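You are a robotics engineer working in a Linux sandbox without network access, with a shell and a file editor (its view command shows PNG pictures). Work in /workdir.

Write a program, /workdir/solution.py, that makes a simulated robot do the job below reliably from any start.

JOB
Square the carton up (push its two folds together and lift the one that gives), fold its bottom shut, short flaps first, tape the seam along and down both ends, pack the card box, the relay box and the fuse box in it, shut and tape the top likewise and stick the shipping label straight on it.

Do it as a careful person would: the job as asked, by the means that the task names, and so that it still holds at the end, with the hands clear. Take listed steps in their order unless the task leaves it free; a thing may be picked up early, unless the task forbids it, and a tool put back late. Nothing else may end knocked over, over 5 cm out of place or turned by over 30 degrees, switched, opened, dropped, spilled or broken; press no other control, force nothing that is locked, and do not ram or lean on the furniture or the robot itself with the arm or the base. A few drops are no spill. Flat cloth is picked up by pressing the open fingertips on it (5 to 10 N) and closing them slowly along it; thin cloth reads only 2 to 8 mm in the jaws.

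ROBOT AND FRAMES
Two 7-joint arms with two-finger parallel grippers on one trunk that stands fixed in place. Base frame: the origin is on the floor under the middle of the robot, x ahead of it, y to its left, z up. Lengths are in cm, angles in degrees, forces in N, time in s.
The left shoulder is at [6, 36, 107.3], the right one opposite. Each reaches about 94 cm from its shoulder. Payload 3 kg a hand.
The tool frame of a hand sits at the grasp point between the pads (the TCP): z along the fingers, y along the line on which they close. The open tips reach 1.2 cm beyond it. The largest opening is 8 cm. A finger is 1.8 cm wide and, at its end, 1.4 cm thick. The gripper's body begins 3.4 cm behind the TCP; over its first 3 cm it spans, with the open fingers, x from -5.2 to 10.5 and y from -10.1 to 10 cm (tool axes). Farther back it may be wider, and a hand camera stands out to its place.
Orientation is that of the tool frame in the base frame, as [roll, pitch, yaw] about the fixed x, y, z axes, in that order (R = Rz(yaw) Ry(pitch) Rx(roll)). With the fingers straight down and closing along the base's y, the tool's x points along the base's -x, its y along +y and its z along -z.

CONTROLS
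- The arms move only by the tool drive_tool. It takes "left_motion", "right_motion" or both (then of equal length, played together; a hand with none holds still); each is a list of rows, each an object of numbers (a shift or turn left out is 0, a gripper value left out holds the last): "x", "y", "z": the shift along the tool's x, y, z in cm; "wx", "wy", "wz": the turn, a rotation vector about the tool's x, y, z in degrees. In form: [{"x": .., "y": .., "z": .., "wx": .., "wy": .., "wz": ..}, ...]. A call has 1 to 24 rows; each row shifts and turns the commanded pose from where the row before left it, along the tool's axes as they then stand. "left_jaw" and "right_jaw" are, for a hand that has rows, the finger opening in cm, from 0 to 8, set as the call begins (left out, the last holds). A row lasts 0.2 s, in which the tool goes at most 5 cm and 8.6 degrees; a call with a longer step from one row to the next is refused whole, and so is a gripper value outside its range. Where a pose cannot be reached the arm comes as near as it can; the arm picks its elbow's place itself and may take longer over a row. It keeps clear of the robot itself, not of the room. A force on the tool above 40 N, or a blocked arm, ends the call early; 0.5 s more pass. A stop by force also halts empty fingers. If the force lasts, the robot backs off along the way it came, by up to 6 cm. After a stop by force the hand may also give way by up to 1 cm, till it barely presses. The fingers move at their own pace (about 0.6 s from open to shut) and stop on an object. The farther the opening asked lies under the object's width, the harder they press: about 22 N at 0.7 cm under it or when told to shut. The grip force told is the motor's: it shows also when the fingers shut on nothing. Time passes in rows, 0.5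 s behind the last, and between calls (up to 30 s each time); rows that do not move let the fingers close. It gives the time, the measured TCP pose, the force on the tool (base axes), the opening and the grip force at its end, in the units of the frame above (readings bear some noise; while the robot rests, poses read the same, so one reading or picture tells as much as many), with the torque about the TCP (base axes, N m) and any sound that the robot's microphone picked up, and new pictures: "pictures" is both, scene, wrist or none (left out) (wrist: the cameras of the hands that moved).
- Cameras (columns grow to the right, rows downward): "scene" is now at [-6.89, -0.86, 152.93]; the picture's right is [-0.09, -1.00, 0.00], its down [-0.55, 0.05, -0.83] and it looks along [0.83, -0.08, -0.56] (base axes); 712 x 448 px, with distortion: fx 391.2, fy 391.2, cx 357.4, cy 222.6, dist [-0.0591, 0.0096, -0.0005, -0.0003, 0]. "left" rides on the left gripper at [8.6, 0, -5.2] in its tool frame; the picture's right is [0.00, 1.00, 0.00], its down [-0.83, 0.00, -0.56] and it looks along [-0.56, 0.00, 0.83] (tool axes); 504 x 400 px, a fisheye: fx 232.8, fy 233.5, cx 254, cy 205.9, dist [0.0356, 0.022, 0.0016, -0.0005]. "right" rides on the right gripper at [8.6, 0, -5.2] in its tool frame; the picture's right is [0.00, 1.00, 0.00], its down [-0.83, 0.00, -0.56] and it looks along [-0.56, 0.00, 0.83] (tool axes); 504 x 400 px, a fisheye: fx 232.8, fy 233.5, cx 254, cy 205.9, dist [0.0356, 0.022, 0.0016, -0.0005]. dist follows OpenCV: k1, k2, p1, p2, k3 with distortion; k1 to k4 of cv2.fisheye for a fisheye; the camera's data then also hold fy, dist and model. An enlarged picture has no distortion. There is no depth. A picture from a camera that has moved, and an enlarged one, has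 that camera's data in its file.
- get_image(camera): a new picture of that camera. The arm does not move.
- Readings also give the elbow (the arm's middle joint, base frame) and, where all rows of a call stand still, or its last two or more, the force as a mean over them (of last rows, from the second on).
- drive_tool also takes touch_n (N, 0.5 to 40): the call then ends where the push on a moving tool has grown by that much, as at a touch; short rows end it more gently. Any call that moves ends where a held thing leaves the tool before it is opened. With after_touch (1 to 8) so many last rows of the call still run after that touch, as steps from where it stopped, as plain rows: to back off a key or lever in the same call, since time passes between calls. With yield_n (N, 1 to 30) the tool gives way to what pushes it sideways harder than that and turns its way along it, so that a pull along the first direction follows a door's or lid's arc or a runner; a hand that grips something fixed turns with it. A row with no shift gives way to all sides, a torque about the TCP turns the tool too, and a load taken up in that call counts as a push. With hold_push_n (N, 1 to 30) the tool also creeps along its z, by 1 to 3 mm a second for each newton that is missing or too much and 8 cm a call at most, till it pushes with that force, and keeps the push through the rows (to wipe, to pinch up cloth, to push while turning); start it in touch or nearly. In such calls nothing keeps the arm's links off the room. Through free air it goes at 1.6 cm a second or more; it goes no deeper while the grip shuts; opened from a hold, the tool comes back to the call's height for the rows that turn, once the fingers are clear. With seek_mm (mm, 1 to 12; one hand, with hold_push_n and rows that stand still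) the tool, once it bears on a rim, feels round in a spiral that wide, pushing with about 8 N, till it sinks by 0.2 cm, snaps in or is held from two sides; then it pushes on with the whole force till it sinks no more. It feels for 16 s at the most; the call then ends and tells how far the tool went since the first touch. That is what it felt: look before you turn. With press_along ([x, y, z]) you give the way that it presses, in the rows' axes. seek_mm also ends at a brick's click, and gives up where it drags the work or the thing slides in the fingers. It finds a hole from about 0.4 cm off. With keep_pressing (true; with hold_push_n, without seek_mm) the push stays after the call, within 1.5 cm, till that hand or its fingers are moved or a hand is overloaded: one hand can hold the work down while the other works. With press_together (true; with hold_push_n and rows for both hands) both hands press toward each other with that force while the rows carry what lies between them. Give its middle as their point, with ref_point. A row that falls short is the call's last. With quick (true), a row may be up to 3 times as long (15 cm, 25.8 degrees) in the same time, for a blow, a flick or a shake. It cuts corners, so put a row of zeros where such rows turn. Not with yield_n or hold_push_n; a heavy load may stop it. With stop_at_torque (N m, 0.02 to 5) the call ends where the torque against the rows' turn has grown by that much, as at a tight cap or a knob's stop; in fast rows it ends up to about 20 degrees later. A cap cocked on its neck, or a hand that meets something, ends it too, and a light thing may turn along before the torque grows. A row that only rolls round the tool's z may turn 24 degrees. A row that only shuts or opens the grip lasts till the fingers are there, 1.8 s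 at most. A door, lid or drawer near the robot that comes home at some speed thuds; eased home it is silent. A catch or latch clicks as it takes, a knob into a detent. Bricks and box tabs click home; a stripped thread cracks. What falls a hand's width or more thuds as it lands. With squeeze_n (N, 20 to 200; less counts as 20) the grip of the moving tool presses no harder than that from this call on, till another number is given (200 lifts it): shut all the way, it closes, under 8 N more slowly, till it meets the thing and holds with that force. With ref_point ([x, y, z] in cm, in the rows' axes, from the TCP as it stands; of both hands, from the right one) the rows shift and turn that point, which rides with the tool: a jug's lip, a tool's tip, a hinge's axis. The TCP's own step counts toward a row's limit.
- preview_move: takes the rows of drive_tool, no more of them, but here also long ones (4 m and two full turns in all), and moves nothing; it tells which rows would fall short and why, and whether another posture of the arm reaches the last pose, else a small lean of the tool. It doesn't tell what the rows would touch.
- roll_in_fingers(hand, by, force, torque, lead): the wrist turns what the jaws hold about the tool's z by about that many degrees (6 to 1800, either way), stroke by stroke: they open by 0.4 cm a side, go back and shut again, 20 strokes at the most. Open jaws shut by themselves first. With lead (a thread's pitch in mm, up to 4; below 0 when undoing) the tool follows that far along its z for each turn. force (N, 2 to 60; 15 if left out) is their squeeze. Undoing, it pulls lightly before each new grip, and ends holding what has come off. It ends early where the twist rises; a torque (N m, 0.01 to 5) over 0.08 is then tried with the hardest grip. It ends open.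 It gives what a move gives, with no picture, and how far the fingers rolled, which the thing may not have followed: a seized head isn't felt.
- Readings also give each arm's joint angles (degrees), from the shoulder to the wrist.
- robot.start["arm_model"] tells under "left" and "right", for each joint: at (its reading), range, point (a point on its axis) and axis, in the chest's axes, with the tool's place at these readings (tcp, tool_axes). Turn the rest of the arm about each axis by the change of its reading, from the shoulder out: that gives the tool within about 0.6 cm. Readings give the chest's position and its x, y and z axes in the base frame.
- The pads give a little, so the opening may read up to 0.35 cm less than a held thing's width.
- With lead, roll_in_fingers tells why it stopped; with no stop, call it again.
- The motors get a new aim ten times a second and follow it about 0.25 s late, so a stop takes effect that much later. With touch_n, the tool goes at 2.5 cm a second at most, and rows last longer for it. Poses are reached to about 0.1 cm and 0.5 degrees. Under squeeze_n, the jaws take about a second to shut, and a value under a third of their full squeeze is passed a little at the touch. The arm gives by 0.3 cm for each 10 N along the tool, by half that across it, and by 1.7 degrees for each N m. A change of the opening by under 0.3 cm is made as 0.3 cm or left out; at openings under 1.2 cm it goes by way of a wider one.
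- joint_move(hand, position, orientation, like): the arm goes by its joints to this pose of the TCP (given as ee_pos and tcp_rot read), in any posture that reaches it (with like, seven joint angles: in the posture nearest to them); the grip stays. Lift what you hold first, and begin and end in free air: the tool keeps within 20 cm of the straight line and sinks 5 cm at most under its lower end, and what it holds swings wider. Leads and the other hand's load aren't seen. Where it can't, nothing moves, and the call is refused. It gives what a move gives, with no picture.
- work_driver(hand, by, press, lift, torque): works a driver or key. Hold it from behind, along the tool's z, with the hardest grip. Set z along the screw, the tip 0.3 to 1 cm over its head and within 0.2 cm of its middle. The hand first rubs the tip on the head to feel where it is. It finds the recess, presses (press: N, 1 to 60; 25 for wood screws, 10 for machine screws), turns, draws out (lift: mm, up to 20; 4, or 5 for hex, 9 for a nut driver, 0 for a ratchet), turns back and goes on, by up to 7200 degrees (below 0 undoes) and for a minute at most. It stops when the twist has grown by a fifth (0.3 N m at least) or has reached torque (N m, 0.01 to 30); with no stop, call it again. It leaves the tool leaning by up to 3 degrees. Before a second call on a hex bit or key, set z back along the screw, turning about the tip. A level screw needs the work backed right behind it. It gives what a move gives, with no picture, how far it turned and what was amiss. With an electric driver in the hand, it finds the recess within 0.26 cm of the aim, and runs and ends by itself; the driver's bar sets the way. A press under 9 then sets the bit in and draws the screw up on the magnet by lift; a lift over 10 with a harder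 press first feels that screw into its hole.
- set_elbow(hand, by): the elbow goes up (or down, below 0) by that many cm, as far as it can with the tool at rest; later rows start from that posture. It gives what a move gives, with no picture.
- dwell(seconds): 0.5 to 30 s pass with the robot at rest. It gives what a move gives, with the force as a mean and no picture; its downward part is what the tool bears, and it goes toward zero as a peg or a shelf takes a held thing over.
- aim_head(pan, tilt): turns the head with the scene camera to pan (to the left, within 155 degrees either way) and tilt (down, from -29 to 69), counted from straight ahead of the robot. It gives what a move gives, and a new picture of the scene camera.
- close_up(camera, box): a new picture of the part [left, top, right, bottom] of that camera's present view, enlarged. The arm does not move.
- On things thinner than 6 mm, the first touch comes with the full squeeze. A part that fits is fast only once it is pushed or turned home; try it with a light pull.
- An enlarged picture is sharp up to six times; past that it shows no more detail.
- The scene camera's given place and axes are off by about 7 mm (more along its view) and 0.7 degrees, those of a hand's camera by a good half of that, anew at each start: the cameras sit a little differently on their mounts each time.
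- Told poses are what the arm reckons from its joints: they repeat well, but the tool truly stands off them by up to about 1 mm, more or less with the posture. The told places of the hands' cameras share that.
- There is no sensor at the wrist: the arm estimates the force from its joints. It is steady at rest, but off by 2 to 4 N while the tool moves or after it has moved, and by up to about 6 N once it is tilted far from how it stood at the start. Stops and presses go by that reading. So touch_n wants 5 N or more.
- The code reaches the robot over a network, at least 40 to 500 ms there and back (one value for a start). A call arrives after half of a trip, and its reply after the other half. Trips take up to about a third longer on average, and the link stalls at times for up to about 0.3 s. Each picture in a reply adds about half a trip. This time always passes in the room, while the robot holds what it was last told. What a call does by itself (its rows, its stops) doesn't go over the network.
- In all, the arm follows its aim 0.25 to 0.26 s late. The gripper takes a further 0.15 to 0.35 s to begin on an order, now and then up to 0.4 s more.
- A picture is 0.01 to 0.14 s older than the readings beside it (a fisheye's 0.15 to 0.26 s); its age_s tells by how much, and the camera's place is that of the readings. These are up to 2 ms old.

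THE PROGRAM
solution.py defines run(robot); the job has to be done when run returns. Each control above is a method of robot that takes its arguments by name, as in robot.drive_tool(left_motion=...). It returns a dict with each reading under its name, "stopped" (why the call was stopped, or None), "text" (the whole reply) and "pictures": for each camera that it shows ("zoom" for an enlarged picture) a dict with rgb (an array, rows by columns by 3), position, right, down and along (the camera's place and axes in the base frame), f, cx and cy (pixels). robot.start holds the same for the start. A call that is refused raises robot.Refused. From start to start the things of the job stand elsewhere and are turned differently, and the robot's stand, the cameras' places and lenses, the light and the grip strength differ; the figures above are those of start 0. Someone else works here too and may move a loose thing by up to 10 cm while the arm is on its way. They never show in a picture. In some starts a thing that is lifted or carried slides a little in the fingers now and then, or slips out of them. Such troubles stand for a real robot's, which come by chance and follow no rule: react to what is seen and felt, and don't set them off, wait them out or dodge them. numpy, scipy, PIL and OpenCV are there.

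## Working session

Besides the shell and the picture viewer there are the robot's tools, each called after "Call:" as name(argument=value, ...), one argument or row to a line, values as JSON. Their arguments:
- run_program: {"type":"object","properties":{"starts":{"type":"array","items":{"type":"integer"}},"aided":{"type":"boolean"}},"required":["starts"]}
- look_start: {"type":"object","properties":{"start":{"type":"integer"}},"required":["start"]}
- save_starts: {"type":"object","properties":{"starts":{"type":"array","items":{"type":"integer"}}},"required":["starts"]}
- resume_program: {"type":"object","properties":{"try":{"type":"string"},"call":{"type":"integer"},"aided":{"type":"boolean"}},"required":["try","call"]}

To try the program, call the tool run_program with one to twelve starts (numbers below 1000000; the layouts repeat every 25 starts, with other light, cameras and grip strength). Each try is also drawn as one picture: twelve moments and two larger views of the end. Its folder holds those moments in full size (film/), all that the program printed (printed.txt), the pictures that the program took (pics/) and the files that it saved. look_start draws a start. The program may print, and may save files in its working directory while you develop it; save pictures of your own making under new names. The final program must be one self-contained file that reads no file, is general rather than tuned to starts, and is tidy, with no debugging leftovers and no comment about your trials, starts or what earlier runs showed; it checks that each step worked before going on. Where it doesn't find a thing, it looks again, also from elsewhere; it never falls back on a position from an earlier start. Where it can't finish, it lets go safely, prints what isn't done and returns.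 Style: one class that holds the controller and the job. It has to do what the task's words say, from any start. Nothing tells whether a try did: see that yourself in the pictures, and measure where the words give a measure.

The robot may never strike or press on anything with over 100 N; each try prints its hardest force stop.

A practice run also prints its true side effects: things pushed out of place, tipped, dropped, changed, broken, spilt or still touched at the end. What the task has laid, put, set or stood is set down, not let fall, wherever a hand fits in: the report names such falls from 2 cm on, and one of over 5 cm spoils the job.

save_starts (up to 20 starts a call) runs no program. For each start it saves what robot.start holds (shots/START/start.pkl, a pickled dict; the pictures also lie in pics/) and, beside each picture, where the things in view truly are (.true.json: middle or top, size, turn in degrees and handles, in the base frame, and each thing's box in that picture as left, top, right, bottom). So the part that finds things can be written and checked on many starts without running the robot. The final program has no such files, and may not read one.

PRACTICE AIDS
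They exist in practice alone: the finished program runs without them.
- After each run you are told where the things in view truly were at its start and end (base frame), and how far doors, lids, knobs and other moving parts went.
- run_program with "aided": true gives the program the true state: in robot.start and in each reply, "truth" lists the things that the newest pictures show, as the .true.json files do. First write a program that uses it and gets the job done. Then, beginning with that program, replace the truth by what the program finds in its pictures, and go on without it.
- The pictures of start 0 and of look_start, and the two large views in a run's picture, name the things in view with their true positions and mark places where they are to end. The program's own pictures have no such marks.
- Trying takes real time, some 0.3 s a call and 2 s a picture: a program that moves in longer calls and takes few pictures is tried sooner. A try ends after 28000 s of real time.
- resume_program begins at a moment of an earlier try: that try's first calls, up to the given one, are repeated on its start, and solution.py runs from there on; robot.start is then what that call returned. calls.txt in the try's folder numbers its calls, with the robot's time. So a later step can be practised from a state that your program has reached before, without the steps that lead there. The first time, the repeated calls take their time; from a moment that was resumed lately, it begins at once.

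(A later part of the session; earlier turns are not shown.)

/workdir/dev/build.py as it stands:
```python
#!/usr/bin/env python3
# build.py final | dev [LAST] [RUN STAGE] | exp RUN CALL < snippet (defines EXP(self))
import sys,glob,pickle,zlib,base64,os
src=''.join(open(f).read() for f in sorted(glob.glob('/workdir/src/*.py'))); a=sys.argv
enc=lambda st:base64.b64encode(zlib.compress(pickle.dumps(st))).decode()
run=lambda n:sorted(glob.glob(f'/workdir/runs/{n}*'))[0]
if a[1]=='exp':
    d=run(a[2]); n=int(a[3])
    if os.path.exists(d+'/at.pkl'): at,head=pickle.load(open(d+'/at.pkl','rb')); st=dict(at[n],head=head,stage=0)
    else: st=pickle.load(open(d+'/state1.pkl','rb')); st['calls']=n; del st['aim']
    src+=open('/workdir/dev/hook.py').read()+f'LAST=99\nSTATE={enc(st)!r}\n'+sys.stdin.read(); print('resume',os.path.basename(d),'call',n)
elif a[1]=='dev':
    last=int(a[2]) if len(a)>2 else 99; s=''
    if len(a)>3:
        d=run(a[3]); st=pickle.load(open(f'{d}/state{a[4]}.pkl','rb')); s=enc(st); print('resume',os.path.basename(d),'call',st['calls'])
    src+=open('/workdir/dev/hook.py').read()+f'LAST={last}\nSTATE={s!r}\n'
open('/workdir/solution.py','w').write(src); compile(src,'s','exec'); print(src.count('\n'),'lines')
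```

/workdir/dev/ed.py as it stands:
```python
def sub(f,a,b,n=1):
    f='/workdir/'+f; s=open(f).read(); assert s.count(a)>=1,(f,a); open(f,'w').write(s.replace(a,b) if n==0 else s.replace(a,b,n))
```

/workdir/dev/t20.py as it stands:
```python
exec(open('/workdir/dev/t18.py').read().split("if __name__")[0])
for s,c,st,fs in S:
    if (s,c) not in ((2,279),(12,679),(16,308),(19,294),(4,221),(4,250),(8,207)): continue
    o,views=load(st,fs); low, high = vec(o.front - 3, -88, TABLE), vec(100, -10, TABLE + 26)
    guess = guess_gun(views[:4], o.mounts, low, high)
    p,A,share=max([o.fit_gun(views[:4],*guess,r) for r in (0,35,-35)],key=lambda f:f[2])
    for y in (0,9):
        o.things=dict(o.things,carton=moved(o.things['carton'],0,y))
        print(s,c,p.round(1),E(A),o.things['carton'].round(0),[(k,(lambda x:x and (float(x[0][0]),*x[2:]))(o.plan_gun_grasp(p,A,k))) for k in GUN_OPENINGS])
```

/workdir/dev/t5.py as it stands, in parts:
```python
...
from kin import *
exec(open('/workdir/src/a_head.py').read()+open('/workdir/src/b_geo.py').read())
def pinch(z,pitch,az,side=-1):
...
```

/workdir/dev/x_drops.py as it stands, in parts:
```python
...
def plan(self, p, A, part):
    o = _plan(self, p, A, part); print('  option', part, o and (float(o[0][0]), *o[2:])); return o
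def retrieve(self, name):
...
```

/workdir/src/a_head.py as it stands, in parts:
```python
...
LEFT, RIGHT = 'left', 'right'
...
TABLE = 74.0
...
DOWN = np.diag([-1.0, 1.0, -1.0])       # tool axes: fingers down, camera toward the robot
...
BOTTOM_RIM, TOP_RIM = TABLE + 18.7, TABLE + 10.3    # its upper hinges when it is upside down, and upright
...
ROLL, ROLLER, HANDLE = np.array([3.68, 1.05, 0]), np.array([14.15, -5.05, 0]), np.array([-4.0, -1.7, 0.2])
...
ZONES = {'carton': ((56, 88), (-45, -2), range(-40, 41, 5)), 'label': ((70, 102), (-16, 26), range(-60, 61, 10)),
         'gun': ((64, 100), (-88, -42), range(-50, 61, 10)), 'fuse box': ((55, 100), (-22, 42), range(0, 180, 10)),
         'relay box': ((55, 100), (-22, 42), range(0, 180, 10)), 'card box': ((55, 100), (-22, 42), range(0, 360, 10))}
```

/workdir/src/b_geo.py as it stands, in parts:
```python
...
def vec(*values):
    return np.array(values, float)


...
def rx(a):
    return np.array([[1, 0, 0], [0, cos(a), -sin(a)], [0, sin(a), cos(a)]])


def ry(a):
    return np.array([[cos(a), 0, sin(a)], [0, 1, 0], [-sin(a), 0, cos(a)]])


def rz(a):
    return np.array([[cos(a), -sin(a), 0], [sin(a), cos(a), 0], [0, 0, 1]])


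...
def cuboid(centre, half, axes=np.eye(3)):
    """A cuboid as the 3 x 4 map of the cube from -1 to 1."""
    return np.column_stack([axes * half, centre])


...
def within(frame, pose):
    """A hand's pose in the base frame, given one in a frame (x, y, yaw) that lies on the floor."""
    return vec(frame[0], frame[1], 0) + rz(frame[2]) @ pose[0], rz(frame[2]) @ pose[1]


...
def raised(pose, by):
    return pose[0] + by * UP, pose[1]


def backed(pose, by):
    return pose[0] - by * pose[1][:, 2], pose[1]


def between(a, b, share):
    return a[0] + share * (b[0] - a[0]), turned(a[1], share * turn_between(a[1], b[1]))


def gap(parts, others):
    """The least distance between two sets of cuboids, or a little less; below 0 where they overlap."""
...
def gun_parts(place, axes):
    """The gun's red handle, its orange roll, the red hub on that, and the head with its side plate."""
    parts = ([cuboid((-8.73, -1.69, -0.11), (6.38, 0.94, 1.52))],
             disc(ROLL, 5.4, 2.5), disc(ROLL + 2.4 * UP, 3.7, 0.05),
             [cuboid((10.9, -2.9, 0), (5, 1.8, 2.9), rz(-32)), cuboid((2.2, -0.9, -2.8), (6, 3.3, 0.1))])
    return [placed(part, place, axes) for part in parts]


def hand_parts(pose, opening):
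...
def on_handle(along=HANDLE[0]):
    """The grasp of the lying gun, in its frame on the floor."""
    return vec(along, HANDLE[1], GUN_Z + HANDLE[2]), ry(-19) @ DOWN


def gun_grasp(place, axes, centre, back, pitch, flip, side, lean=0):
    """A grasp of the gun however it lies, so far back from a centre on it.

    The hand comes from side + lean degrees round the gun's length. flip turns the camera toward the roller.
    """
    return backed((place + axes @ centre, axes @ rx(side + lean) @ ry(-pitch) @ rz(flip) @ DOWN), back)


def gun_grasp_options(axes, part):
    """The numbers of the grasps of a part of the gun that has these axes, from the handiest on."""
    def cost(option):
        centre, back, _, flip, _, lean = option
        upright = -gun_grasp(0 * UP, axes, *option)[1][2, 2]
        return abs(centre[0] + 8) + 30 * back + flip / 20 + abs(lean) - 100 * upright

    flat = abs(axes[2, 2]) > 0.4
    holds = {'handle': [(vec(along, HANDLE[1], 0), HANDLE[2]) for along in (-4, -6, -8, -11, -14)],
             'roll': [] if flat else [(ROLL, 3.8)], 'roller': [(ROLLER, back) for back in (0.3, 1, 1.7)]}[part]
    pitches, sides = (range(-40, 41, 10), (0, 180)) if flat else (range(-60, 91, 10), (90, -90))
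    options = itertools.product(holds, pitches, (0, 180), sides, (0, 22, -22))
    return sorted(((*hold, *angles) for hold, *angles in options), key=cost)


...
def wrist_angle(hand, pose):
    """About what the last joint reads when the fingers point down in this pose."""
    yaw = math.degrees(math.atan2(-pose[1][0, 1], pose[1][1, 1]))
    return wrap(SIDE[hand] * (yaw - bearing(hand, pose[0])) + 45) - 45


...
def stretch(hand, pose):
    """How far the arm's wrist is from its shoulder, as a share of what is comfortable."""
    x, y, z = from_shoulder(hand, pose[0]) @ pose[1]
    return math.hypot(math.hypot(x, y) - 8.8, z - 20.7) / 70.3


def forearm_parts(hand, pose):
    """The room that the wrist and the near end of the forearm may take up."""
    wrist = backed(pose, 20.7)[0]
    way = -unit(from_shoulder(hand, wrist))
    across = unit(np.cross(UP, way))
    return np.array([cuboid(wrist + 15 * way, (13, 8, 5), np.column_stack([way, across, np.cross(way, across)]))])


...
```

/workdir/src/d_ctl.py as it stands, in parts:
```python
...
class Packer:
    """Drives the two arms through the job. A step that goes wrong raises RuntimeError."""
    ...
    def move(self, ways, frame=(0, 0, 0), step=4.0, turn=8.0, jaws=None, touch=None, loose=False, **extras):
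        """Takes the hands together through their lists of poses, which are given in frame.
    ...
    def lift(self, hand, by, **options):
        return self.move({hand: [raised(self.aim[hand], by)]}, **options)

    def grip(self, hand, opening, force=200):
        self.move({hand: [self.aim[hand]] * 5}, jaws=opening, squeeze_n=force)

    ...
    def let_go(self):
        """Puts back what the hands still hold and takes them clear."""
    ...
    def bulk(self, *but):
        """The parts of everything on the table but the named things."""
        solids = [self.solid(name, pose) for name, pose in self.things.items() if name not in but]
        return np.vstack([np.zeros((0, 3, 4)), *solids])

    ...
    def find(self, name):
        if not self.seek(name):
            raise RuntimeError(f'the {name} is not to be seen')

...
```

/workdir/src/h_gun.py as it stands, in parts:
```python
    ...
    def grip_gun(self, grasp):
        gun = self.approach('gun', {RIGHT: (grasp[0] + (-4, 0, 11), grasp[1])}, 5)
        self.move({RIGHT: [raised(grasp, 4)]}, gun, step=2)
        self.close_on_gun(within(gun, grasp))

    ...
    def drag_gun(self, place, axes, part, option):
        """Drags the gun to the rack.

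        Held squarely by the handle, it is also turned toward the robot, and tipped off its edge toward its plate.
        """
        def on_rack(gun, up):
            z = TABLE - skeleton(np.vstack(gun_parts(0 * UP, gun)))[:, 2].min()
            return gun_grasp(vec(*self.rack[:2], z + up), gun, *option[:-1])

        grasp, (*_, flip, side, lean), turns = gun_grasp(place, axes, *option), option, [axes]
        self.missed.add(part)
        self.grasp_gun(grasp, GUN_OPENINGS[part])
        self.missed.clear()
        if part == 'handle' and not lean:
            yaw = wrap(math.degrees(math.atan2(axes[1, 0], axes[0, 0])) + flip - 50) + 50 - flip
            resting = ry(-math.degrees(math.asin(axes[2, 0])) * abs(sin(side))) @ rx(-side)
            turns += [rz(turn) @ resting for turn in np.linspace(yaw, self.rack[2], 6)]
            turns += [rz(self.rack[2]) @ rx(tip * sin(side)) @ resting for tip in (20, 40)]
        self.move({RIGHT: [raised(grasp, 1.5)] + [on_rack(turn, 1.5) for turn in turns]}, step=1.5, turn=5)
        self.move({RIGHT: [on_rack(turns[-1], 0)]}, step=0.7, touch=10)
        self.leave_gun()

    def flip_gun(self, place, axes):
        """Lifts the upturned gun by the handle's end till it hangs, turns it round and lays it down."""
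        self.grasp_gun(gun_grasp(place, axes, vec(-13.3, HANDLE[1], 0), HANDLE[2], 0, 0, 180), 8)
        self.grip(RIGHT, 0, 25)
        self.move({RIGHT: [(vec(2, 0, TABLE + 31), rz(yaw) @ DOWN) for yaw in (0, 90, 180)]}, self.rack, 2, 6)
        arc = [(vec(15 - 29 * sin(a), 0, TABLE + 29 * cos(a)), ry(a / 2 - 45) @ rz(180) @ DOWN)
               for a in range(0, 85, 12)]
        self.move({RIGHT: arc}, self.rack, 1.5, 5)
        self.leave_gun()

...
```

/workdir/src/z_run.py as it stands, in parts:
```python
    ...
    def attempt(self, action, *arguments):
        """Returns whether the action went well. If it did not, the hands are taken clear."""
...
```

View /workdir/pics/s.png

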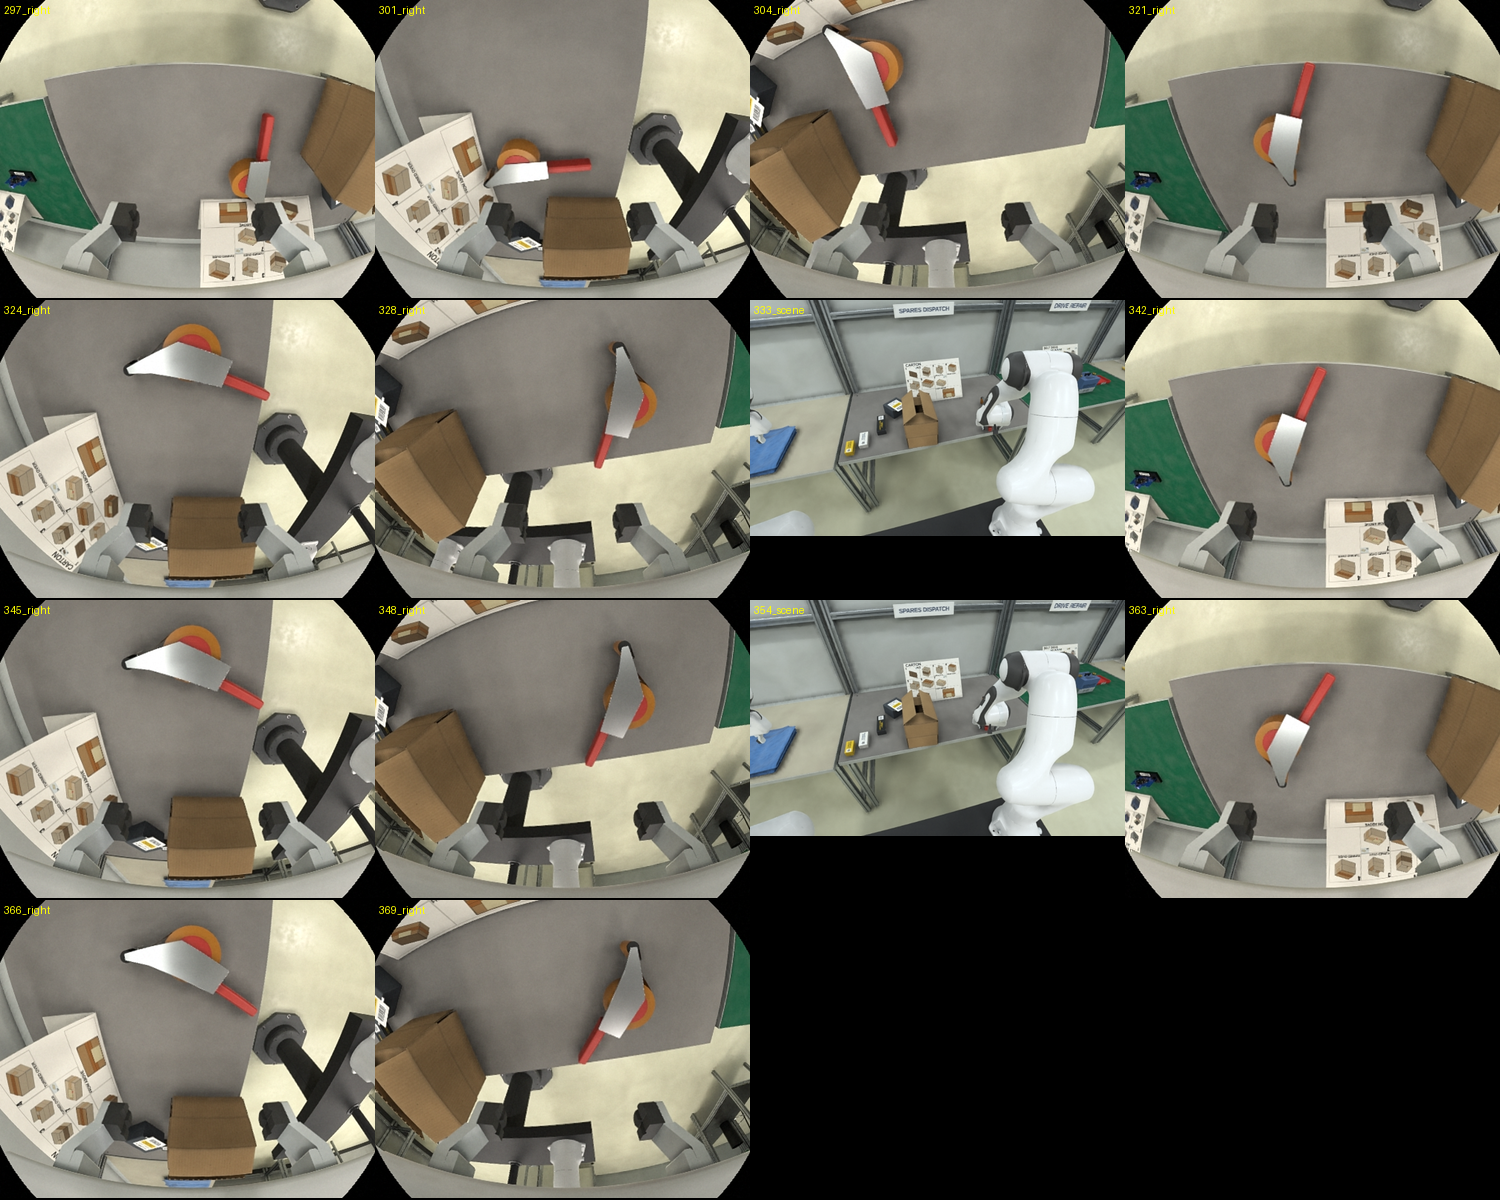

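```bash
cd /workdir && python3 - <<'E'
exec(open('/workdir/dev/ed.py').read())
sub('src/b_geo.py','''def gun_grasp(place, axes, centre, back, pitch, flip, side, lean=0):
    """A grasp of the gun however it lies, so far back from a centre on it.

    The hand comes from side + lean degrees round the gun's length. flip turns the camera toward the roller.
    """
    return backed((place + axes @ centre, axes @ rx(side + lean) @ ry(-pitch) @ rz(flip) @ DOWN), back)
''','''def gun_grasp(place, axes, centre, back, heading, pitch, flip, side, lean=0):
    """A grasp of the gun however it lies, so far back from the centre of a part that runs at that heading.

    The hand comes from side + lean degrees round the part's length. flip turns the camera toward the roller.
    """
    return backed((place + axes @ centre, axes @ rz(heading) @ rx(side + lean) @ ry(-pitch) @ rz(flip) @ DOWN), back)
''')
sub('src/b_geo.py','''        centre, back, _, flip, _, lean = option
''','''        centre, back, *_, flip, _, lean = option
''')
sub('src/b_geo.py','''    holds = {'handle': [(vec(along, HANDLE[1], 0), HANDLE[2]) for along in (-4, -6, -8, -11, -14)],
             'roll': [] if flat else [(ROLL, 3.8)], 'roller': [(ROLLER, back) for back in (0.3, 1, 1.7)]}[part]
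''','''    holds = {'handle': [(vec(along, HANDLE[1], 0), HANDLE[2], 0) for along in (-4, -6, -8, -11, -14)],
             'roll': [] if flat else [(ROLL, 3.8, 0)],
             'roller': itertools.product([ROLLER], (0.3, 1, 1.7), (-32, 0) if flat else (0,))}[part]
''')
sub('src/h_gun.py',"vec(-13.3, HANDLE[1], 0), HANDLE[2], 0, 0, 180), 8)","vec(-13.3, HANDLE[1], 0), 0.7, 0, 0, 0, 180), 8)")
sub('src/h_gun.py','''        self.move({RIGHT: [raised(grasp, 1.5)] + [on_rack(turn, 1.5) for turn in turns]}, step=1.5, turn=5)
''','''        height = 1.5 if place[1] < self.things['carton'][1] else self.rim + 9 - TABLE
        self.move({RIGHT: [raised(grasp, height)] + [on_rack(turn, height) for turn in turns]}, step=1.5, turn=5)
''')
sub('src/h_gun.py','"""Drags the gun to the rack.','"""Drags the gun to the rack, or lifts it there if the carton is in between.')
sub('dev/x_drops.py',"(float(o[0][0]), *o[2:])","(float(o[0][0]), *o[3:], o[1], o[2])")
E
awk 'length>120{print FILENAME":"FNR": "length": "$0}' src/*.py; python3 dev/t20.py; grep DROP runs/115_start13/dev.txt; sed -n '70,140p' dev/hook.py
```

```text
2 279 [ 72.  -31.6  76.9] [   1.    1. -174.] [ 67. -19.  -4.] [('handle', None), ('roll', None), ('roller', None)]
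2 279 [ 72.  -31.6  76.9] [   1.    1. -174.] [ 68. -10.  -4.] [('handle', (-14.0, 0, 0, 0, 0, 0)), ('roll', None), ('roller', (14.15, 0, -40, 0, 0, 0))]
4 221 [ 84.4 -37.9  79. ] [ -91.  -22. -160.] [ 67. -20. -10.] [('handle', None), ('roll', None), ('roller', (14.15, 0, -20, 180, 90, 0))]
4 221 [ 84.4 -37.9  79. ] [ -91.  -22. -160.] [ 68. -12. -10.] [('handle', None), ('roll', None), ('roller', (14.15, 0, -20, 180, 90, 0))]
4 250 [ 84.5 -37.9  79. ] [ -91.  -21. -160.] [ 68. -12. -10.] [('handle', None), ('roll', None), ('roller', (14.15, 0, -20, 180, 90, 0))]
4 250 [ 84.5 -37.9  79. ] [ -91.  -21. -160.] [ 70.  -3. -10.] [('handle', None), ('roll', None), ('roller', (14.15, 0, -20, 180, 90, 0))]
8 207 [ 77.6 -39.7  76.7] [175.  -3.  -9.] [ 67. -20. -10.] [('handle', None), ('roll', None), ('roller', None)]
8 207 [ 77.6 -39.7  76.7] [175.  -3.  -9.] [ 68. -12. -10.] [('handle', (-8.0, 0, 0, 0, 180, 0)), ('roll', None), ('roller', (14.15, 0, 20, 180, 180, 0))]
12 679 [ 69.5 -70.7  76.9] [ 0. -1. 28.] [ 68. -20.  -3.] [('handle', (-8.0, 0, 0, 0, 0, 0)), ('roll', None), ('roller', (14.15, -32, 20, 180, 0, 0))]
12 679 [ 69.5 -70.7  76.9] [ 0. -1. 28.] [ 69. -11.  -3.] [('handle', (-8.0, 0, 0, 0, 0, 0)), ('roll', None), ('roller', (14.15, -32, 20, 180, 0, 0))]
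16 308 [ 76.8 -33.5  77. ] [   0.    0. -180.] [ 69. -19.  -9.] [('handle', (-8.0, 0, 0, 0, 0, -22)), ('roll', None), ('roller', None)]
16 308 [ 76.8 -33.5  77. ] [   0.    0. -180.] [ 70. -10.  -9.] [('handle', (-8.0, 0, 0, 0, 0, 0)), ('roll', None), ('roller', (14.15, -32, 10, 0, 0, 0))]
19 294 [ 93.6 -36.7  77. ] [  0.  -0. 134.] [ 67. -20. -13.] [('handle', None), ('roll', None), ('roller', None)]
19 294 [ 93.6 -36.7  77. ] [  0.  -0. 134.] [ 69. -11. -13.] [('handle', None), ('roll', None), ('roller', (14.15, 0, 10, 0, 0, -22))]
DROP out row 15 of 21 call 236
DROP out row 13 of 20 call 358
            else:
                c = c + 8.67 * min((rz(yaw + 90)[:, 0], rz(yaw - 90)[:, 0]), key=lambda d: np.hypot(*(c + 8.67 * d - p)[:2]))
        return 'err %s' % vec(*(p - c)[:2], wrap(p[2] - yaw, 180)).round(1)
    def show(self, tag='', cam='scene'):
        self.T.clear(); self.call('get_image', camera=cam); t = self.T.get('carton', {})
        print(tag, ' | '.join('%s F%s' % (self.pose(h)[0].round(1), self.force(h).round(0)) for h in HANDS), self.flaps(), t.get('centre'), t.get('yaw'))
    def flaps(self):
        return ' '.join('%s=%.0f' % (''.join(w[0] for w in n.split()[1:3]), t['now']) for n, t in sorted(self.T.items(), key=lambda i: i[0].split()[-2:]) if 'now' in t)
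    def work(self):
        first = 0
        if STATE:
            state = pickle.loads(zlib.decompress(base64.b64decode(STATE))); first = state.pop('stage')
            if 'form' in state:
                f = state.pop('form'); state['rim'], state['angles'] = (None, vec(f[1], 0, 0, 0, 0)) if len(f) == 2 else (f[1], vec(90, *f[2]))
            self.__dict__.update(state); self.things = dict(self.things)
        for i, (what, step) in list(enumerate(self.steps()))[first:LAST] if EXP is None else [(first, ('exp', lambda: EXP(self)))]:
            t0 = time.time()
            def traced(step=step):
                try: step()
                except RuntimeError as e:
                    print('   raised #%d' % self.calls, [(f.name, f.lineno) for f in traceback.extract_tb(e.__traceback__)][-5:]); raise
            try:
                if EXP is not None: step()
                elif not self.perform(traced): raise RuntimeError('given up')
            except Exception as e:
                print('FAILED', what, repr(e)[:200], [(f.name, f.lineno) for f in traceback.extract_tb(e.__traceback__)][-4:]); self.call('get_image', camera='scene'); print(self.flaps()); return
            print('== %d %s: call %d t %.0f real %.0f' % (i, what, self.calls, self.reading.get('clock', 0), time.time() - t0), self.flaps())
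            self.done = i + 1; state = {k: v for k, v in self.__dict__.items() if k not in ('robot', 'reading')}
            state.update(stage=i + 1, head={k: (v[..., :0] if k == 'rgb' else v) for k, v in self.head.items() if k != 'image'})
            pickle.dump(state, open('state%d.pkl' % (i + 1), 'wb'))
def run(robot):
    global DEV, LOG
    LOG = open('log.txt', 'w'); DEV = Dev(robot); DEV.work(); say('end at stage', DEV.__dict__.get('done'))
    pickle.dump((AT, {k: (v[..., :0] if k == 'rgb' else v) for k, v in DEV.head.items() if k != 'image'}), open('at.pkl', 'wb'))
EXP = None
_likeness = likeness
def likeness(rgb, colour):
    r = _likeness(rgb, colour); f = sys._getframe(1)
    if f.f_code.co_name == 'expect': print('   flap', f.f_locals['there'], r.size, '%.2f' % np.nanmean(r))
    return r
def _gun(self):
    self.T.clear(); self.call('get_image', camera='scene'); t = self.T.get('red tape gun')
    p, R = self.pose(RIGHT); G = R @ (ry(-19.7) @ DOWN).T
    if t: print('   gun centre off', (vec(*t['centre']) - p) @ G + HANDLE, 'handle', (vec(*t['handles'][0]) - p) @ G + HANDLE - (-9.35, -1.68, 0))
Dev.gun = _gun
def lab(self, s):
    self.T.clear(); self.call('get_image', camera='scene'); t = self.T.get('shipping label', {})
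    c = self.things['carton']; p = vec(*t.get('centre', (0, 0, 0))); loc = (p - (*c[:2], 0)) @ rz(c[2])
    print(s, loc.round(1), 'yaw', round(wrap(t.get('yaw', 0) + 90 - c[2], 180), 1), 'tilt', t.get('tilt'), t.get('foot_top_z'), self.force(LEFT).round(0), self.force(RIGHT).round(0), self.opening(LEFT), self.heard); self.heard = ''
    if t: self.zoom([p + (8, 8, 3), p - (8, 8, 3), p + (8, -8, 0), p + (-8, 8, 0)])
def _where(self, tag=''):
    heard = self.heard
    self.call('get_image', camera='scene'); t = self.T.get('red tape gun')
    if not t: return
    ce, ha = vec(*t['centre']), vec(*t['handles'][0]); p, R = self.pose(RIGHT); G = R @ HOLD.T
    u = ce - ha - G[:, 1] * ((ce - ha) @ G[:, 1]); roller = ce + unit(u) * 14.15 - 5.05 * G[:, 1]
    w = 'bottom' if self.rim == BOTTOM_RIM else 'top'
    a, b = (vec(*self.T['carton %s %s flap' % (k, w)]['centre']) for k in ('front', 'back'))
    yaw = wrap(self.T['carton']['yaw'], 180)
    print('WHERE', tag, 'roller', ((roller - (a + b) / 2) @ rz(yaw)).round(2), 'true drift %.2f' % -((roller - p) @ G[:, 2] + 0.2), self.force(RIGHT).round(1), heard.count('rip'), 'snap' in heard); self.heard = heard
Dev.where = _where
```

```bash
cd /workdir && cat > dev/x_retr.py <<'E'
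_spot, _plan = Packer.spot_gun, Packer.plan_gun_grasp
def spot(self):
    p, A = _spot(self); print('  spot #%d' % self.calls, p.round(1), Rotation.from_matrix(A).as_euler('xyz', degrees=True).round(0), 'carton', self.things['carton'].round(0)); return p, A
def plan(self, p, A, part):
    o = _plan(self, p, A, part)
    if o: print('  option', part, (float(o[0][0]), *o[1:]))
    return o
Packer.spot_gun, Packer.plan_gun_grasp = spot, plan
_print = print
def print(*a, **k):
    if not str(a[0]).startswith(('   fit', '   search', '   at trouble')): _print(*a)
def EXP(self):
    self.let_go()
    print('RESULT', any(self.attempt(self.retrieve, 'gun') for _ in range(6)))
E
python3 dev/build.py exp 115_start13 358 < dev/x_retr.py
```

```text
resume 115_start13 call 358
1878 lines
```

Call:
resume_program(
  try="115_start13",
  call=358,
)

```text
start 13: the program ran to its end; ended at 873 s after 161 calls; force stops 0; side effects: none; picture: runs/116_start13/film.png
truly, at the start (base frame, cm): carton middle [72.1, -26.8, 74.2], turned -94.0 degrees; card box middle [66.4, -5.6, 75.8], turned 1.0 degrees; carton inside top [67.6, -26.5, 82.8], turned -94.0 degrees; relay box middle [69.1, 5.4, 75.4], turned 78.0 degrees; fuse box middle [66.5, 18.8, 75.6], turned -103.0 degrees; shipping label middle [86.2, -3.9, 81.5], turned -100.0 degrees; carton left bottom flap middle [63.3, -22.7, 74.9], turned to 0.0 degrees (shut 90.0, open 0.0); carton front bottom flap middle [62.7, -26.2, 74.2], turned to 0.0 degrees (shut 90.0, open 0.0); carton back bottom flap middle [61.5, -43.1, 75.2], turned to 0.0 degrees (shut 90.0, open 0.0); carton right bottom flap middle [61.7, -46.6, 74.5], turned to -0.0 degrees (shut 90.0, open 0.0); carton left wall middle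 [72.3, -23.3, 74.9], turned to 2.0 degrees (shut 90.0, open 0.0); label feeder middle [88.8, -4.4, 77.7], turned -100.0 degrees; carton back wall middle [70.9, -43.8, 75.2], turned to 178.0 degrees (shut 90.0, open 0.0)
truly, at the end (base frame, cm): carton middle [68.4, -5.9, 87.6], turned 175.0 degrees; card box middle [78.9, 11.6, 75.8], turned -45.0 degrees; carton inside top [67.7, -14.5, 92.1], turned 175.0 degrees; relay box middle [59.4, 25.1, 75.4], turned 45.0 degrees; fuse box middle [69.9, 26.6, 75.6], turned -90.0 degrees; shipping label middle [86.2, -3.9, 81.5], turned -100.0 degrees
truly, parts that move: carton left bottom flap turns from 90 (shut) to 0 (open) degrees: 0 at the start, 0 to 162.5 on the way, 88.9 at the end; carton front bottom flap turns from 90 (shut) to 0 (open) degrees: 0 at the start, 0 to 90.2 on the way, 51.1 at the end; carton back bottom flap turns from 90 (shut) to 0 (open) degrees: 0 at the start, 0 to 90.2 on the way, 51 at the end; carton right bottom flap turns from 90 (shut) to 0 (open) degrees: -0 at the start, -0.1 to 172 on the way, 89.2 at the end; carton left wall turns from 90 (shut) to 0 (open) degrees: 2 at the start, 2 to 133.8 on the way, 87.7 at the end; carton back wall turns from 90 (shut) to 0 (open) degrees: 178 at the start, 46.2 to 178 on the way, 92.3 at the end; carton back top flap turns from 90 (shut) to 0 (open) degrees: 0 at the start, -0.4 to 0.7 on the way, 0.5 at the end; carton front top flap turns from 90 (shut) to 0 (open) degrees: 0 at the start, 0 to 3.3 on the way, 1.5 at the end
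  spot #380 [ 87.6 -25.9  76.7] [178.  -3. -81.] carton [ 67. -19.  -5.]
  spot #410 [ 87.5 -26.   76.8] [177.  -2. -80.] carton [ 67. -14.  -4.]
Trouble: the gun cannot be laid out again
  spot #431 [ 87.6 -25.9  76.7] [177.  -2. -81.] carton [ 67. -14.  -4.]
Trouble: the gun cannot be laid out again
  spot #452 [ 87.6 -25.9  76.7] [177.  -3. -81.] carton [ 67. -14.  -4.]
Trouble: the gun cannot be laid out again
  spot #473 [ 87.6 -25.9  76.7] [177.  -2. -81.] carton [ 67. -14.  -4.]
Trouble: the gun cannot be laid out again
  spot #494 [ 87.6 -25.9  76.7] [177.  -3. -81.] carton [ 67. -14.  -4.]
Trouble: the gun cannot be laid out again
  spot #515 [ 87.6 -25.9  76.7] [177.  -3. -81.] carton [ 67. -14.  -4.]
Trouble: the gun cannot be laid out again
RESULT False
== 0 exp: call 519 t 873 real 281 
end at stage 1
```

```bash
cd /workdir && cat > dev/t21.py <<'E'
import glob
exec(''.join(open(f).read() for f in sorted(glob.glob('/workdir/src/*.py'))))
np.set_printoptions(precision=1, suppress=True)
o=Packer.__new__(Packer); o.rim=BOTTOM_RIM; o.angles=vec(90,45,90,45,90); o.rolled=dict.fromkeys(ZONES,0)
o.things={'carton':vec(67,-14,-4)}
place=vec(87.6,-25.9,76.7); axes=Rotation.from_euler('xyz',(177,-3,-81),degrees=True).as_matrix()
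gun=np.vstack(gun_parts(place,axes)); others=np.vstack([o.bulk('gun'),[cuboid((80,-30,TABLE-2),(40,70,2))]])
print('roller',place+axes@ROLLER)
rows=[]
for option in gun_grasp_options(axes,'roller'):
    way=[backed(gun_grasp(place,axes,*option),by) for by in (0,3,6,10)]
    if way[0][1][2,2]<-0.55 and max(stretch(RIGHT,p) for p in way)<1.04:
        hand=np.vstack([hand_parts(p,8) for p in way])
        rows.append((option[1:],round(max(stretch(RIGHT,p) for p in way),3),round(wrist_angle(RIGHT,way[0])),round(gap(hand,others),1),round(gap(hand,gun),1),round(gap(forearm_parts(RIGHT,way[0]),others),1)))
for r in sorted(rows,key=lambda r:-min(r[3:]))[:25]: print(r)
E
python3 dev/t21.py
```

```text
roller [ 94.8 -39.1  77.2]
((1.7, -32, 20, 180, 180, 22), 1.028, -133, np.float64(1.7), np.float64(0.8), np.float64(5.5))
((1, -32, 20, 180, 180, 22), 1.034, -133, np.float64(1.0), np.float64(0.2), np.float64(5.6))
((1.7, -32, 20, 0, 180, 22), 1.028, 47, np.float64(1.7), np.float64(-0.5), np.float64(5.5))
((1.7, -32, 30, 180, 180, 22), 1.013, -133, np.float64(1.5), np.float64(-0.5), np.float64(2.7))
((1, -32, 20, 0, 180, 22), 1.034, 47, np.float64(1.0), np.float64(-1.1), np.float64(5.6))
((1, -32, 30, 180, 180, 22), 1.02, -133, np.float64(0.9), np.float64(-1.1), np.float64(2.9))
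((0.3, -32, 30, 180, 180, 22), 1.027, -133, np.float64(0.3), np.float64(-1.7), np.float64(3.0))
((1.7, -32, 40, 180, 180, 22), 1.005, -133, np.float64(1.3), np.float64(-1.8), np.float64(-0.1))
((1, -32, 40, 180, 180, 22), 1.013, -133, np.float64(0.8), np.float64(-2.4), np.float64(0.2))
((1.7, -32, 30, 0, 180, 22), 1.013, 47, np.float64(1.5), np.float64(-2.4), np.float64(2.7))
((0.3, -32, 40, 180, 180, 22), 1.021, -133, np.float64(0.3), np.float64(-2.9), np.float64(0.5))
((1, -32, 30, 0, 180, 22), 1.02, 47, np.float64(0.9), np.float64(-2.9), np.float64(2.9))
((0.3, -32, 30, 0, 180, 22), 1.027, 47, np.float64(0.3), np.float64(-3.2), np.float64(3.0))
((0.3, -32, 40, 0, 180, 22), 1.021, 47, np.float64(-0.1), np.float64(-3.4), np.float64(0.5))
((1, -32, 40, 0, 180, 22), 1.013, 47, np.float64(0.4), np.float64(-3.6), np.float64(0.2))
((1.7, -32, 40, 0, 180, 22), 1.005, 47, np.float64(0.9), np.float64(-3.6), np.float64(-0.1))
```

```bash
cd /workdir && sed -i 's/sides, (0, 22, -22))/sides, (0, 22, -22, 35, -35))/' src/b_geo.py && python3 dev/t21.py | head -12 && time python3 dev/t20.py | cut -c1-200
```

```text
roller [ 94.8 -39.1  77.2]
((1.7, -32, 20, 180, 180, 22), 1.028, -133, np.float64(1.7), np.float64(0.8), np.float64(5.5))
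((1.7, 0, -10, 0, 180, 35), 1.024, 77, np.float64(0.7), np.float64(0.7), np.float64(11.1))
((1.7, -32, 10, 0, 180, 35), 1.021, 46, np.float64(0.7), np.float64(0.7), np.float64(10.8))
((1.7, 0, -10, 180, 180, 35), 1.024, -103, np.float64(0.7), np.float64(0.7), np.float64(11.1))
((1.7, -32, 10, 180, 180, 35), 1.021, -134, np.float64(0.7), np.float64(0.9), np.float64(10.8))
((1.7, 0, 0, 0, 180, 35), 1.014, 77, np.float64(0.7), np.float64(0.6), np.float64(8.0))
((1.7, 0, 0, 180, 180, 35), 1.014, -103, np.float64(0.7), np.float64(0.6), np.float64(8.0))
((1.7, 0, -20, 0, 180, 35), 1.039, 77, np.float64(0.5), np.float64(0.7), np.float64(13.2))
((1.7, 0, -20, 180, 180, 35), 1.039, -103, np.float64(0.5), np.float64(0.7), np.float64(13.2))
((1.7, -32, 20, 180, 180, 35), 1.005, -134, np.float64(0.5), np.float64(0.8), np.float64(8.3))
((1, -32, 20, 180, 180, 22), 1.034, -133, np.float64(1.0), np.float64(0.2), np.float64(5.6))
2 279 [ 72.  -31.6  76.9] [   1.    1. -174.] [ 67. -19.  -4.] [('handle', None), ('roll', None), ('roller', None)]
2 279 [ 72.  -31.6  76.9] [   1.    1. -174.] [ 68. -10.  -4.] [('handle', (-14.0, 0, 0, 0, 0, 0)), ('roll', None), ('roller', (14.15, 0, -40, 0, 0, 0))]
4 221 [ 84.4 -37.9  79. ] [ -91.  -22. -160.] [ 67. -20. -10.] [('handle', None), ('roll', None), ('roller', (14.15, 0, -20, 180, 90, 0))]
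4 221 [ 84.4 -37.9  79. ] [ -91.  -22. -160.] [ 68. -12. -10.] [('handle', None), ('roll', None), ('roller', (14.15, 0, -20, 180, 90, 0))]
4 250 [ 84.5 -37.9  79. ] [ -91.  -21. -160.] [ 68. -12. -10.] [('handle', None), ('roll', None), ('roller', (14.15, 0, -20, 180, 90, 0))]
4 250 [ 84.5 -37.9  79. ] [ -91.  -21. -160.] [ 70.  -3. -10.] [('handle', None), ('roll', None), ('roller', (14.15, 0, -20, 180, 90, 0))]
8 207 [ 77.6 -39.7  76.7] [176.  -3.  -9.] [ 67. -20. -10.] [('handle', None), ('roll', None), ('roller', None)]
8 207 [ 77.6 -39.7  76.7] [176.  -3.  -9.] [ 68. -12. -10.] [('handle', (-8.0, 0, 0, 0, 180, 0)), ('roll', None), ('roller', (14.15, 0, 20, 180, 180, 0))]
12 679 [ 69.5 -70.6  77. ] [ 1. -1. 29.] [ 68. -20.  -3.] [('handle', (-8.0, 0, 0, 0, 0, 0)), ('roll', None), ('roller', (14.15, -32, 20, 180, 0, 0))]
12 679 [ 69.5 -70.6  77. ] [ 1. -1. 29.] [ 69. -11.  -3.] [('handle', (-8.0, 0, 0, 0, 0, 0)), ('roll', None), ('roller', (14.15, -32, 20, 180, 0, 0))]
16 308 [ 76.8 -33.5  77. ] [   0.    0. -180.] [ 69. -19.  -9.] [('handle', (-8.0, 0, 0, 0, 0, -22)), ('roll', None), ('roller', None)]
16 308 [ 76.8 -33.5  77. ] [   0.    0. -180.] [ 70. -10.  -9.] [('handle', (-8.0, 0, 0, 0, 0, 0)), ('roll', None), ('roller', (14.15, -32, 10, 0, 0, 0))]
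19 294 [ 93.6 -36.7  77. ] [  0.  -0. 134.] [ 67. -20. -13.] [('handle', None), ('roll', None), ('roller', None)]
19 294 [ 93.6 -36.7  77. ] [  0.  -0. 134.] [ 69. -11. -13.] [('handle', None), ('roll', None), ('roller', (14.15, 0, 10, 0, 0, -22))]
real	0m20.111s
user	0m28.559s
sys	0m0.872s
```

```bash
cd /workdir && python3 dev/build.py exp 115_start13 358 < dev/x_retr.py
```

```text
resume 115_start13 call 358
1878 lines
```

Call:
resume_program(
  try="115_start13",
  call=358,
)

```text
start 13: the program ran to its end; ended at 917 s after 153 calls; force stops 0; side effects: none; picture: runs/117_start13/film.png
truly, at the start (base frame, cm): carton middle [72.1, -26.8, 74.2], turned -94.0 degrees; card box middle [66.4, -5.6, 75.8], turned 1.0 degrees; carton inside top [67.6, -26.5, 82.8], turned -94.0 degrees; relay box middle [69.1, 5.4, 75.4], turned 78.0 degrees; fuse box middle [66.5, 18.8, 75.6], turned -103.0 degrees; shipping label middle [86.2, -3.9, 81.5], turned -100.0 degrees; carton left bottom flap middle [63.3, -22.7, 74.9], turned to 0.0 degrees (shut 90.0, open 0.0); carton front bottom flap middle [62.7, -26.2, 74.2], turned to 0.0 degrees (shut 90.0, open 0.0); carton back bottom flap middle [61.5, -43.1, 75.2], turned to 0.0 degrees (shut 90.0, open 0.0); carton right bottom flap middle [61.7, -46.6, 74.5], turned to -0.0 degrees (shut 90.0, open 0.0); carton left wall middle [72.3, -23.3, 74.9], turned to 2.0 degrees (shut 90.0, open 0.0); label feeder middle [88.8, -4.4, 77.7], turned -100.0 degrees; carton back wall middle [70.9, -43.8, 75.2], turned to 178.0 degrees (shut 90.0, open 0.0)
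truly, at the end (base frame, cm): carton middle [67.7, -8.2, 87.6], turned 180.0 degrees; card box middle [78.9, 11.6, 75.8], turned -45.0 degrees; carton inside top [67.7, -16.8, 92.1], turned 180.0 degrees; relay box middle [59.4, 25.1, 75.4], turned 45.0 degrees; fuse box middle [69.9, 26.6, 75.6], turned -90.0 degrees; shipping label middle [86.2, -3.9, 81.5], turned -100.0 degrees; carton back bottom flap middle [67.1, -22.2, 95.4], turned to 51.0 degrees (shut 90.0, open 0.0); carton back wall middle [67.1, -25.5, 87.6], turned to 92.3 degrees (shut 90.0, open 0.0); red tape gun middle [69.0, -58.4, 76.9], turned -15.0 degrees; carton left bottom flap middle [75.3, -16.7, 92.4], turned to 88.9 degrees (shut 90.0, open 0.0); carton left wall middle [79.6, -16.9, 87.6], turned to 87.7 degrees (shut 90.0, open 0.0); carton back top flap middle [67.1, -25.6, 78.3], turned to -0.8 degrees (shut 90.0, open 0.0); carton right bottom flap middle [59.5, -17.0, 92.4], turned to 89.5 degrees (shut 90.0, open 0.0); carton front bottom flap middle [67.7, -11.5, 95.4], turned to 51.1 degrees (shut 90.0, open 0.0); carton left top flap middle [79.5, -16.9, 78.7], turned to 0.3 degrees (shut 90.0, open 0.0); carton right wall middle [55.2, -16.8, 87.6], turned to 87.7 degrees (shut 90.0, open 0.0)
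truly, parts that move: carton left bottom flap turns from 90 (shut) to 0 (open) degrees: 0 at the start, 0 to 89.7 on the way, 88.9 at the end; carton front bottom flap turns from 90 (shut) to 0 (open) degrees: 0 at the start, 0 to 88.3 on the way, 51.1 at the end; carton back bottom flap turns from 90 (shut) to 0 (open) degrees: 0 at the start, 0 to 88.1 on the way, 51 at the end; carton right bottom flap turns from 90 (shut) to 0 (open) degrees: -0 at the start, -0 to 89.7 on the way, 89.5 at the end; carton left wall turns from 90 (shut) to 0 (open) degrees: 2 at the start, 2 to 87.7 on the way, 87.7 at the end; carton back wall turns from 90 (shut) to 0 (open) degrees: 178 at the start, 92.3 to 178 on the way, 92.3 at the end; carton right wall turns from 90 (shut) to 0 (open) degrees: 87.7 at the start, 87.7 to 87.7 on the way, 87.7 at the end; carton right top flap turns from 90 (shut) to 0 (open) degrees: -0 at the start, -0 to -0 on the way, -0 at the end
  spot #380 [ 87.6 -25.9  76.7] [177.  -3. -81.] carton [ 67. -19.  -5.]
  option roller (14.15, 1.7, 0, 0, 0, 180, 35)
  #383 close_on_gun:1244<grasp_gun:1310 ['the right forearm leant on something, up to 9 N']
  #385 drag_gun:1331<retrieve_gun:1363 stopped in row 10 (right hand): the held thing left the tool; the commanded pose is now the measured one
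Trouble: stopped in row 10 (right hand): the held thing left the tool; the commanded pose is now the measured one
  spot #402 [ 89.1 -29.8  76.5] [ 176.   -3. -101.] carton [ 67. -17.   0.]
  option roller (14.15, 0.3, -32, 10, 0, 180, 22)
  #407 drag_gun:1331<retrieve_gun:1363 stopped in row 11 (right hand): the held thing left the tool; the commanded pose is now the measured one
Trouble: stopped in row 11 (right hand): the held thing left the tool; the commanded pose is now the measured one
  spot #423 [ 90.6 -36.6  76.9] [-180.   -0. -121.] carton [ 67. -17.  -1.]
  option roller (14.15, 1, -32, 0, 0, 180, 22)
  #428 drag_gun:1331<retrieve_gun:1363 stopped in row 21 (right hand): the held thing left the tool; the commanded pose is now the measured one
Trouble: stopped in row 21 (right hand): the held thing left the tool; the commanded pose is now the measured one
  spot #444 [ 79.8 -56.1  76.5] [ 178.   -4. -149.] carton [ 67. -17.   0.]
  option roller (14.15, 0.3, -32, 0, 0, 180, 0)
  spot #465 [ 72.  -62.5  76.6] [ 179.   -5. -167.] carton [ 67. -17.   0.]
  option handle (-8.0, np.float64(0.2), 0, -10, 180, 180, 0)
  spot #487 [ 68.9 -59.8  76.6] [-180.   -4.  -15.] carton [ 67. -17.   0.]
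  option handle (-8.0, np.float64(0.2), 0, 0, 0, 180, 0)
  spot #511 [ 69.  -58.3  77.1] [ -0.  -0. -15.] carton [ 67. -17.   0.]
RESULT True
== 0 exp: call 511 t 917 real 360 
end at stage 1
```

```bash
cd /workdir; cp -r src dev/src_117; python3 dev/build.py exp 115_start8 1197 < dev/x_retr.py
```

```text
resume 115_start8 call 1197
1878 lines
```

Call:
resume_program(
  try="115_start8",
  call=1197,
)

```text
start 8: the program ran to its end; ended at 2602 s after 135 calls; force stops 5, the hardest at 51 N; side effects: sp cards was dropped, not set down; sp fuses was dropped, not set down; card box was let fall 14 cm into its place; fuse box was let fall 17 cm into its place; picture: runs/118_start8/film.png
truly, at the start (base frame, cm): carton middle [73.1, -32.5, 74.2], turned -78.0 degrees; card box middle [66.6, 8.6, 75.8], turned -179.0 degrees; carton inside top [68.7, -33.4, 82.8], turned -78.0 degrees; relay box middle [62.1, -2.2, 75.4], turned 4.0 degrees; fuse box middle [81.5, 12.0, 75.6], turned 134.0 degrees; shipping label middle [86.8, -3.4, 81.5], turned -98.0 degrees; carton left bottom flap middle [63.5, -31.0, 74.9], turned to 0.0 degrees (shut 90.0, open 0.0); carton front bottom flap middle [63.9, -34.5, 74.2], turned to 0.0 degrees (shut 90.0, open 0.0); carton back bottom flap middle [67.5, -51.1, 75.2], turned to 0.0 degrees (shut 90.0, open 0.0); carton left wall middle [72.3, -29.0, 74.9], turned to 2.0 degrees (shut 90.0, open 0.0); label feeder middle [89.3, -3.7, 77.7], turned -98.0 degrees; carton back wall middle [76.7, -49.1, 75.2], turned to 178.0 degrees (shut 90.0, open 0.0); carton left top flap middle [81.1, -27.1, 74.9], turned to 0.0 degrees (shut 90.0, open 0.0)
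truly, at the end (base frame, cm): carton middle [66.7, -3.7, 87.0], turned -33.0 degrees; card box middle [73.3, -31.7, 76.7], turned -3.0 degrees; carton inside top [63.8, -8.2, 78.9], turned -33.0 degrees; relay box middle [56.5, -31.0, 75.4], turned -6.0 degrees; fuse box middle [60.8, -25.7, 75.6], turned 176.0 degrees; shipping label middle [86.8, -3.3, 81.5], turned -98.0 degrees; red tape gun middle [69.4, -58.4, 76.9], turned -15.0 degrees; carton right top flap middle [70.9, -20.5, 90.7], turned to -1.3 degrees (shut 90.0, open 0.0); carton right wall middle [73.2, -16.8, 82.8], turned to 87.7 degrees (shut 90.0, open 0.0); carton back top flap middle [58.3, -18.1, 87.2], turned to 42.2 degrees (shut 90.0, open 0.0); carton front top flap middle [63.2, -9.3, 92.5], turned to 47.6 degrees (shut 90.0, open 0.0)
truly, parts that move: carton left bottom flap turns from 90 (shut) to 0 (open) degrees: 0 at the start, -0.1 to 165.5 on the way, 88.9 at the end; carton front bottom flap turns from 90 (shut) to 0 (open) degrees: 0 at the start, -0.1 to 90.3 on the way, 51.7 at the end; carton back bottom flap turns from 90 (shut) to 0 (open) degrees: 0 at the start, -0.3 to 90.3 on the way, 60.9 at the end; carton left wall turns from 90 (shut) to 0 (open) degrees: 2 at the start, 2 to 134.5 on the way, 87.7 at the end; carton back wall turns from 90 (shut) to 0 (open) degrees: 178 at the start, 45.5 to 178 on the way, 92.3 at the end; carton left top flap turns from 90 (shut) to 0 (open) degrees: 0 at the start, -0.9 to 2.6 on the way, -0.9 at the end; carton front top flap turns from 90 (shut) to 0 (open) degrees: 0 at the start, -1.1 to 85.5 on the way, 47.6 at the end; carton back top flap turns from 90 (shut) to 0 (open) degrees: 0 at the start, -0.7 to 82.9 on the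 way, 42.2 at the end
  spot #1218 [ 86.  -42.8  76.7] [-179.   -4.  179.] carton [ 65.  -8. -32.]
  option roller (14.15, 0.3, 0, 0, 0, 180, 0)
  #1223 drag_gun:1331<retrieve_gun:1363 stopped in row 9 (right hand): the held thing left the tool; the commanded pose is now the measured one
Trouble: stopped in row 9 (right hand): the held thing left the tool; the commanded pose is now the measured one
  spot #1250 [ 81.8 -46.4  76.8] [ 179.   -1. -177.] carton [ 65.  -8. -32.]
  option roller (14.15, 0.3, 0, 0, 0, 180, 0)
  #1255 drag_gun:1331<retrieve_gun:1363 stopped in row 11 (right hand): the held thing left the tool; the commanded pose is now the measured one
Trouble: stopped in row 11 (right hand): the held thing left the tool; the commanded pose is now the measured one
  spot #1276 [ 75.4 -52.5  76.6] [ 177.   -4. -167.] carton [ 65.  -8. -32.]
  option handle (-8.0, np.float64(0.2), 0, -10, 180, 180, 0)
  #1283 drag_gun:1332<retrieve_gun:1363 stopped in row 3 (right hand): the force on the tool changed by as much as was asked; the commanded pose now l
  spot #1303 [ 67.  -59.5  76.6] [-180.   -4.  -15.] carton [ 65.  -8. -32.]
  option handle (-8.0, np.float64(0.2), 0, 0, 0, 180, 0)
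  spot #1332 [ 69.1 -58.5  77. ] [  0.  -0. -15.] carton [ 65.  -8. -32.]
RESULT True
== 0 exp: call 1332 t 2602 real 309 
end at stage 1
```

```bash
cd /workdir && grep "^== 5" runs/115_start4/dev.txt | cut -c1-80; n=$(grep "^== 5" runs/115_start4/dev.txt | sed 's/.*call \([0-9]*\).*/\1/'); (cat dev/x_retr.py; cat <<'E'
def EXP(self):
    self.find('gun'); self.grip_gun(on_handle())
    there = vec(72, -1, 10)
    self.move({RIGHT: [raised(self.aim[RIGHT], 30), raised(within(there, on_handle()), 30), raised(within(there, on_handle()), 1)]}, step=2.5)
    self.grip(RIGHT, 5); self.lift(RIGHT, 30)
    self.let_go()
    print('RESULT', any(self.attempt(self.retrieve, 'gun') for _ in range(4)))
E
) | python3 dev/build.py exp 115_start4 $n
```

```text
== 5 fold the long bottom flaps: call 187 t 308 real 28 bw=90 bb=46 fb=46 lb=87 
resume 115_start4 call 187
1885 lines
```

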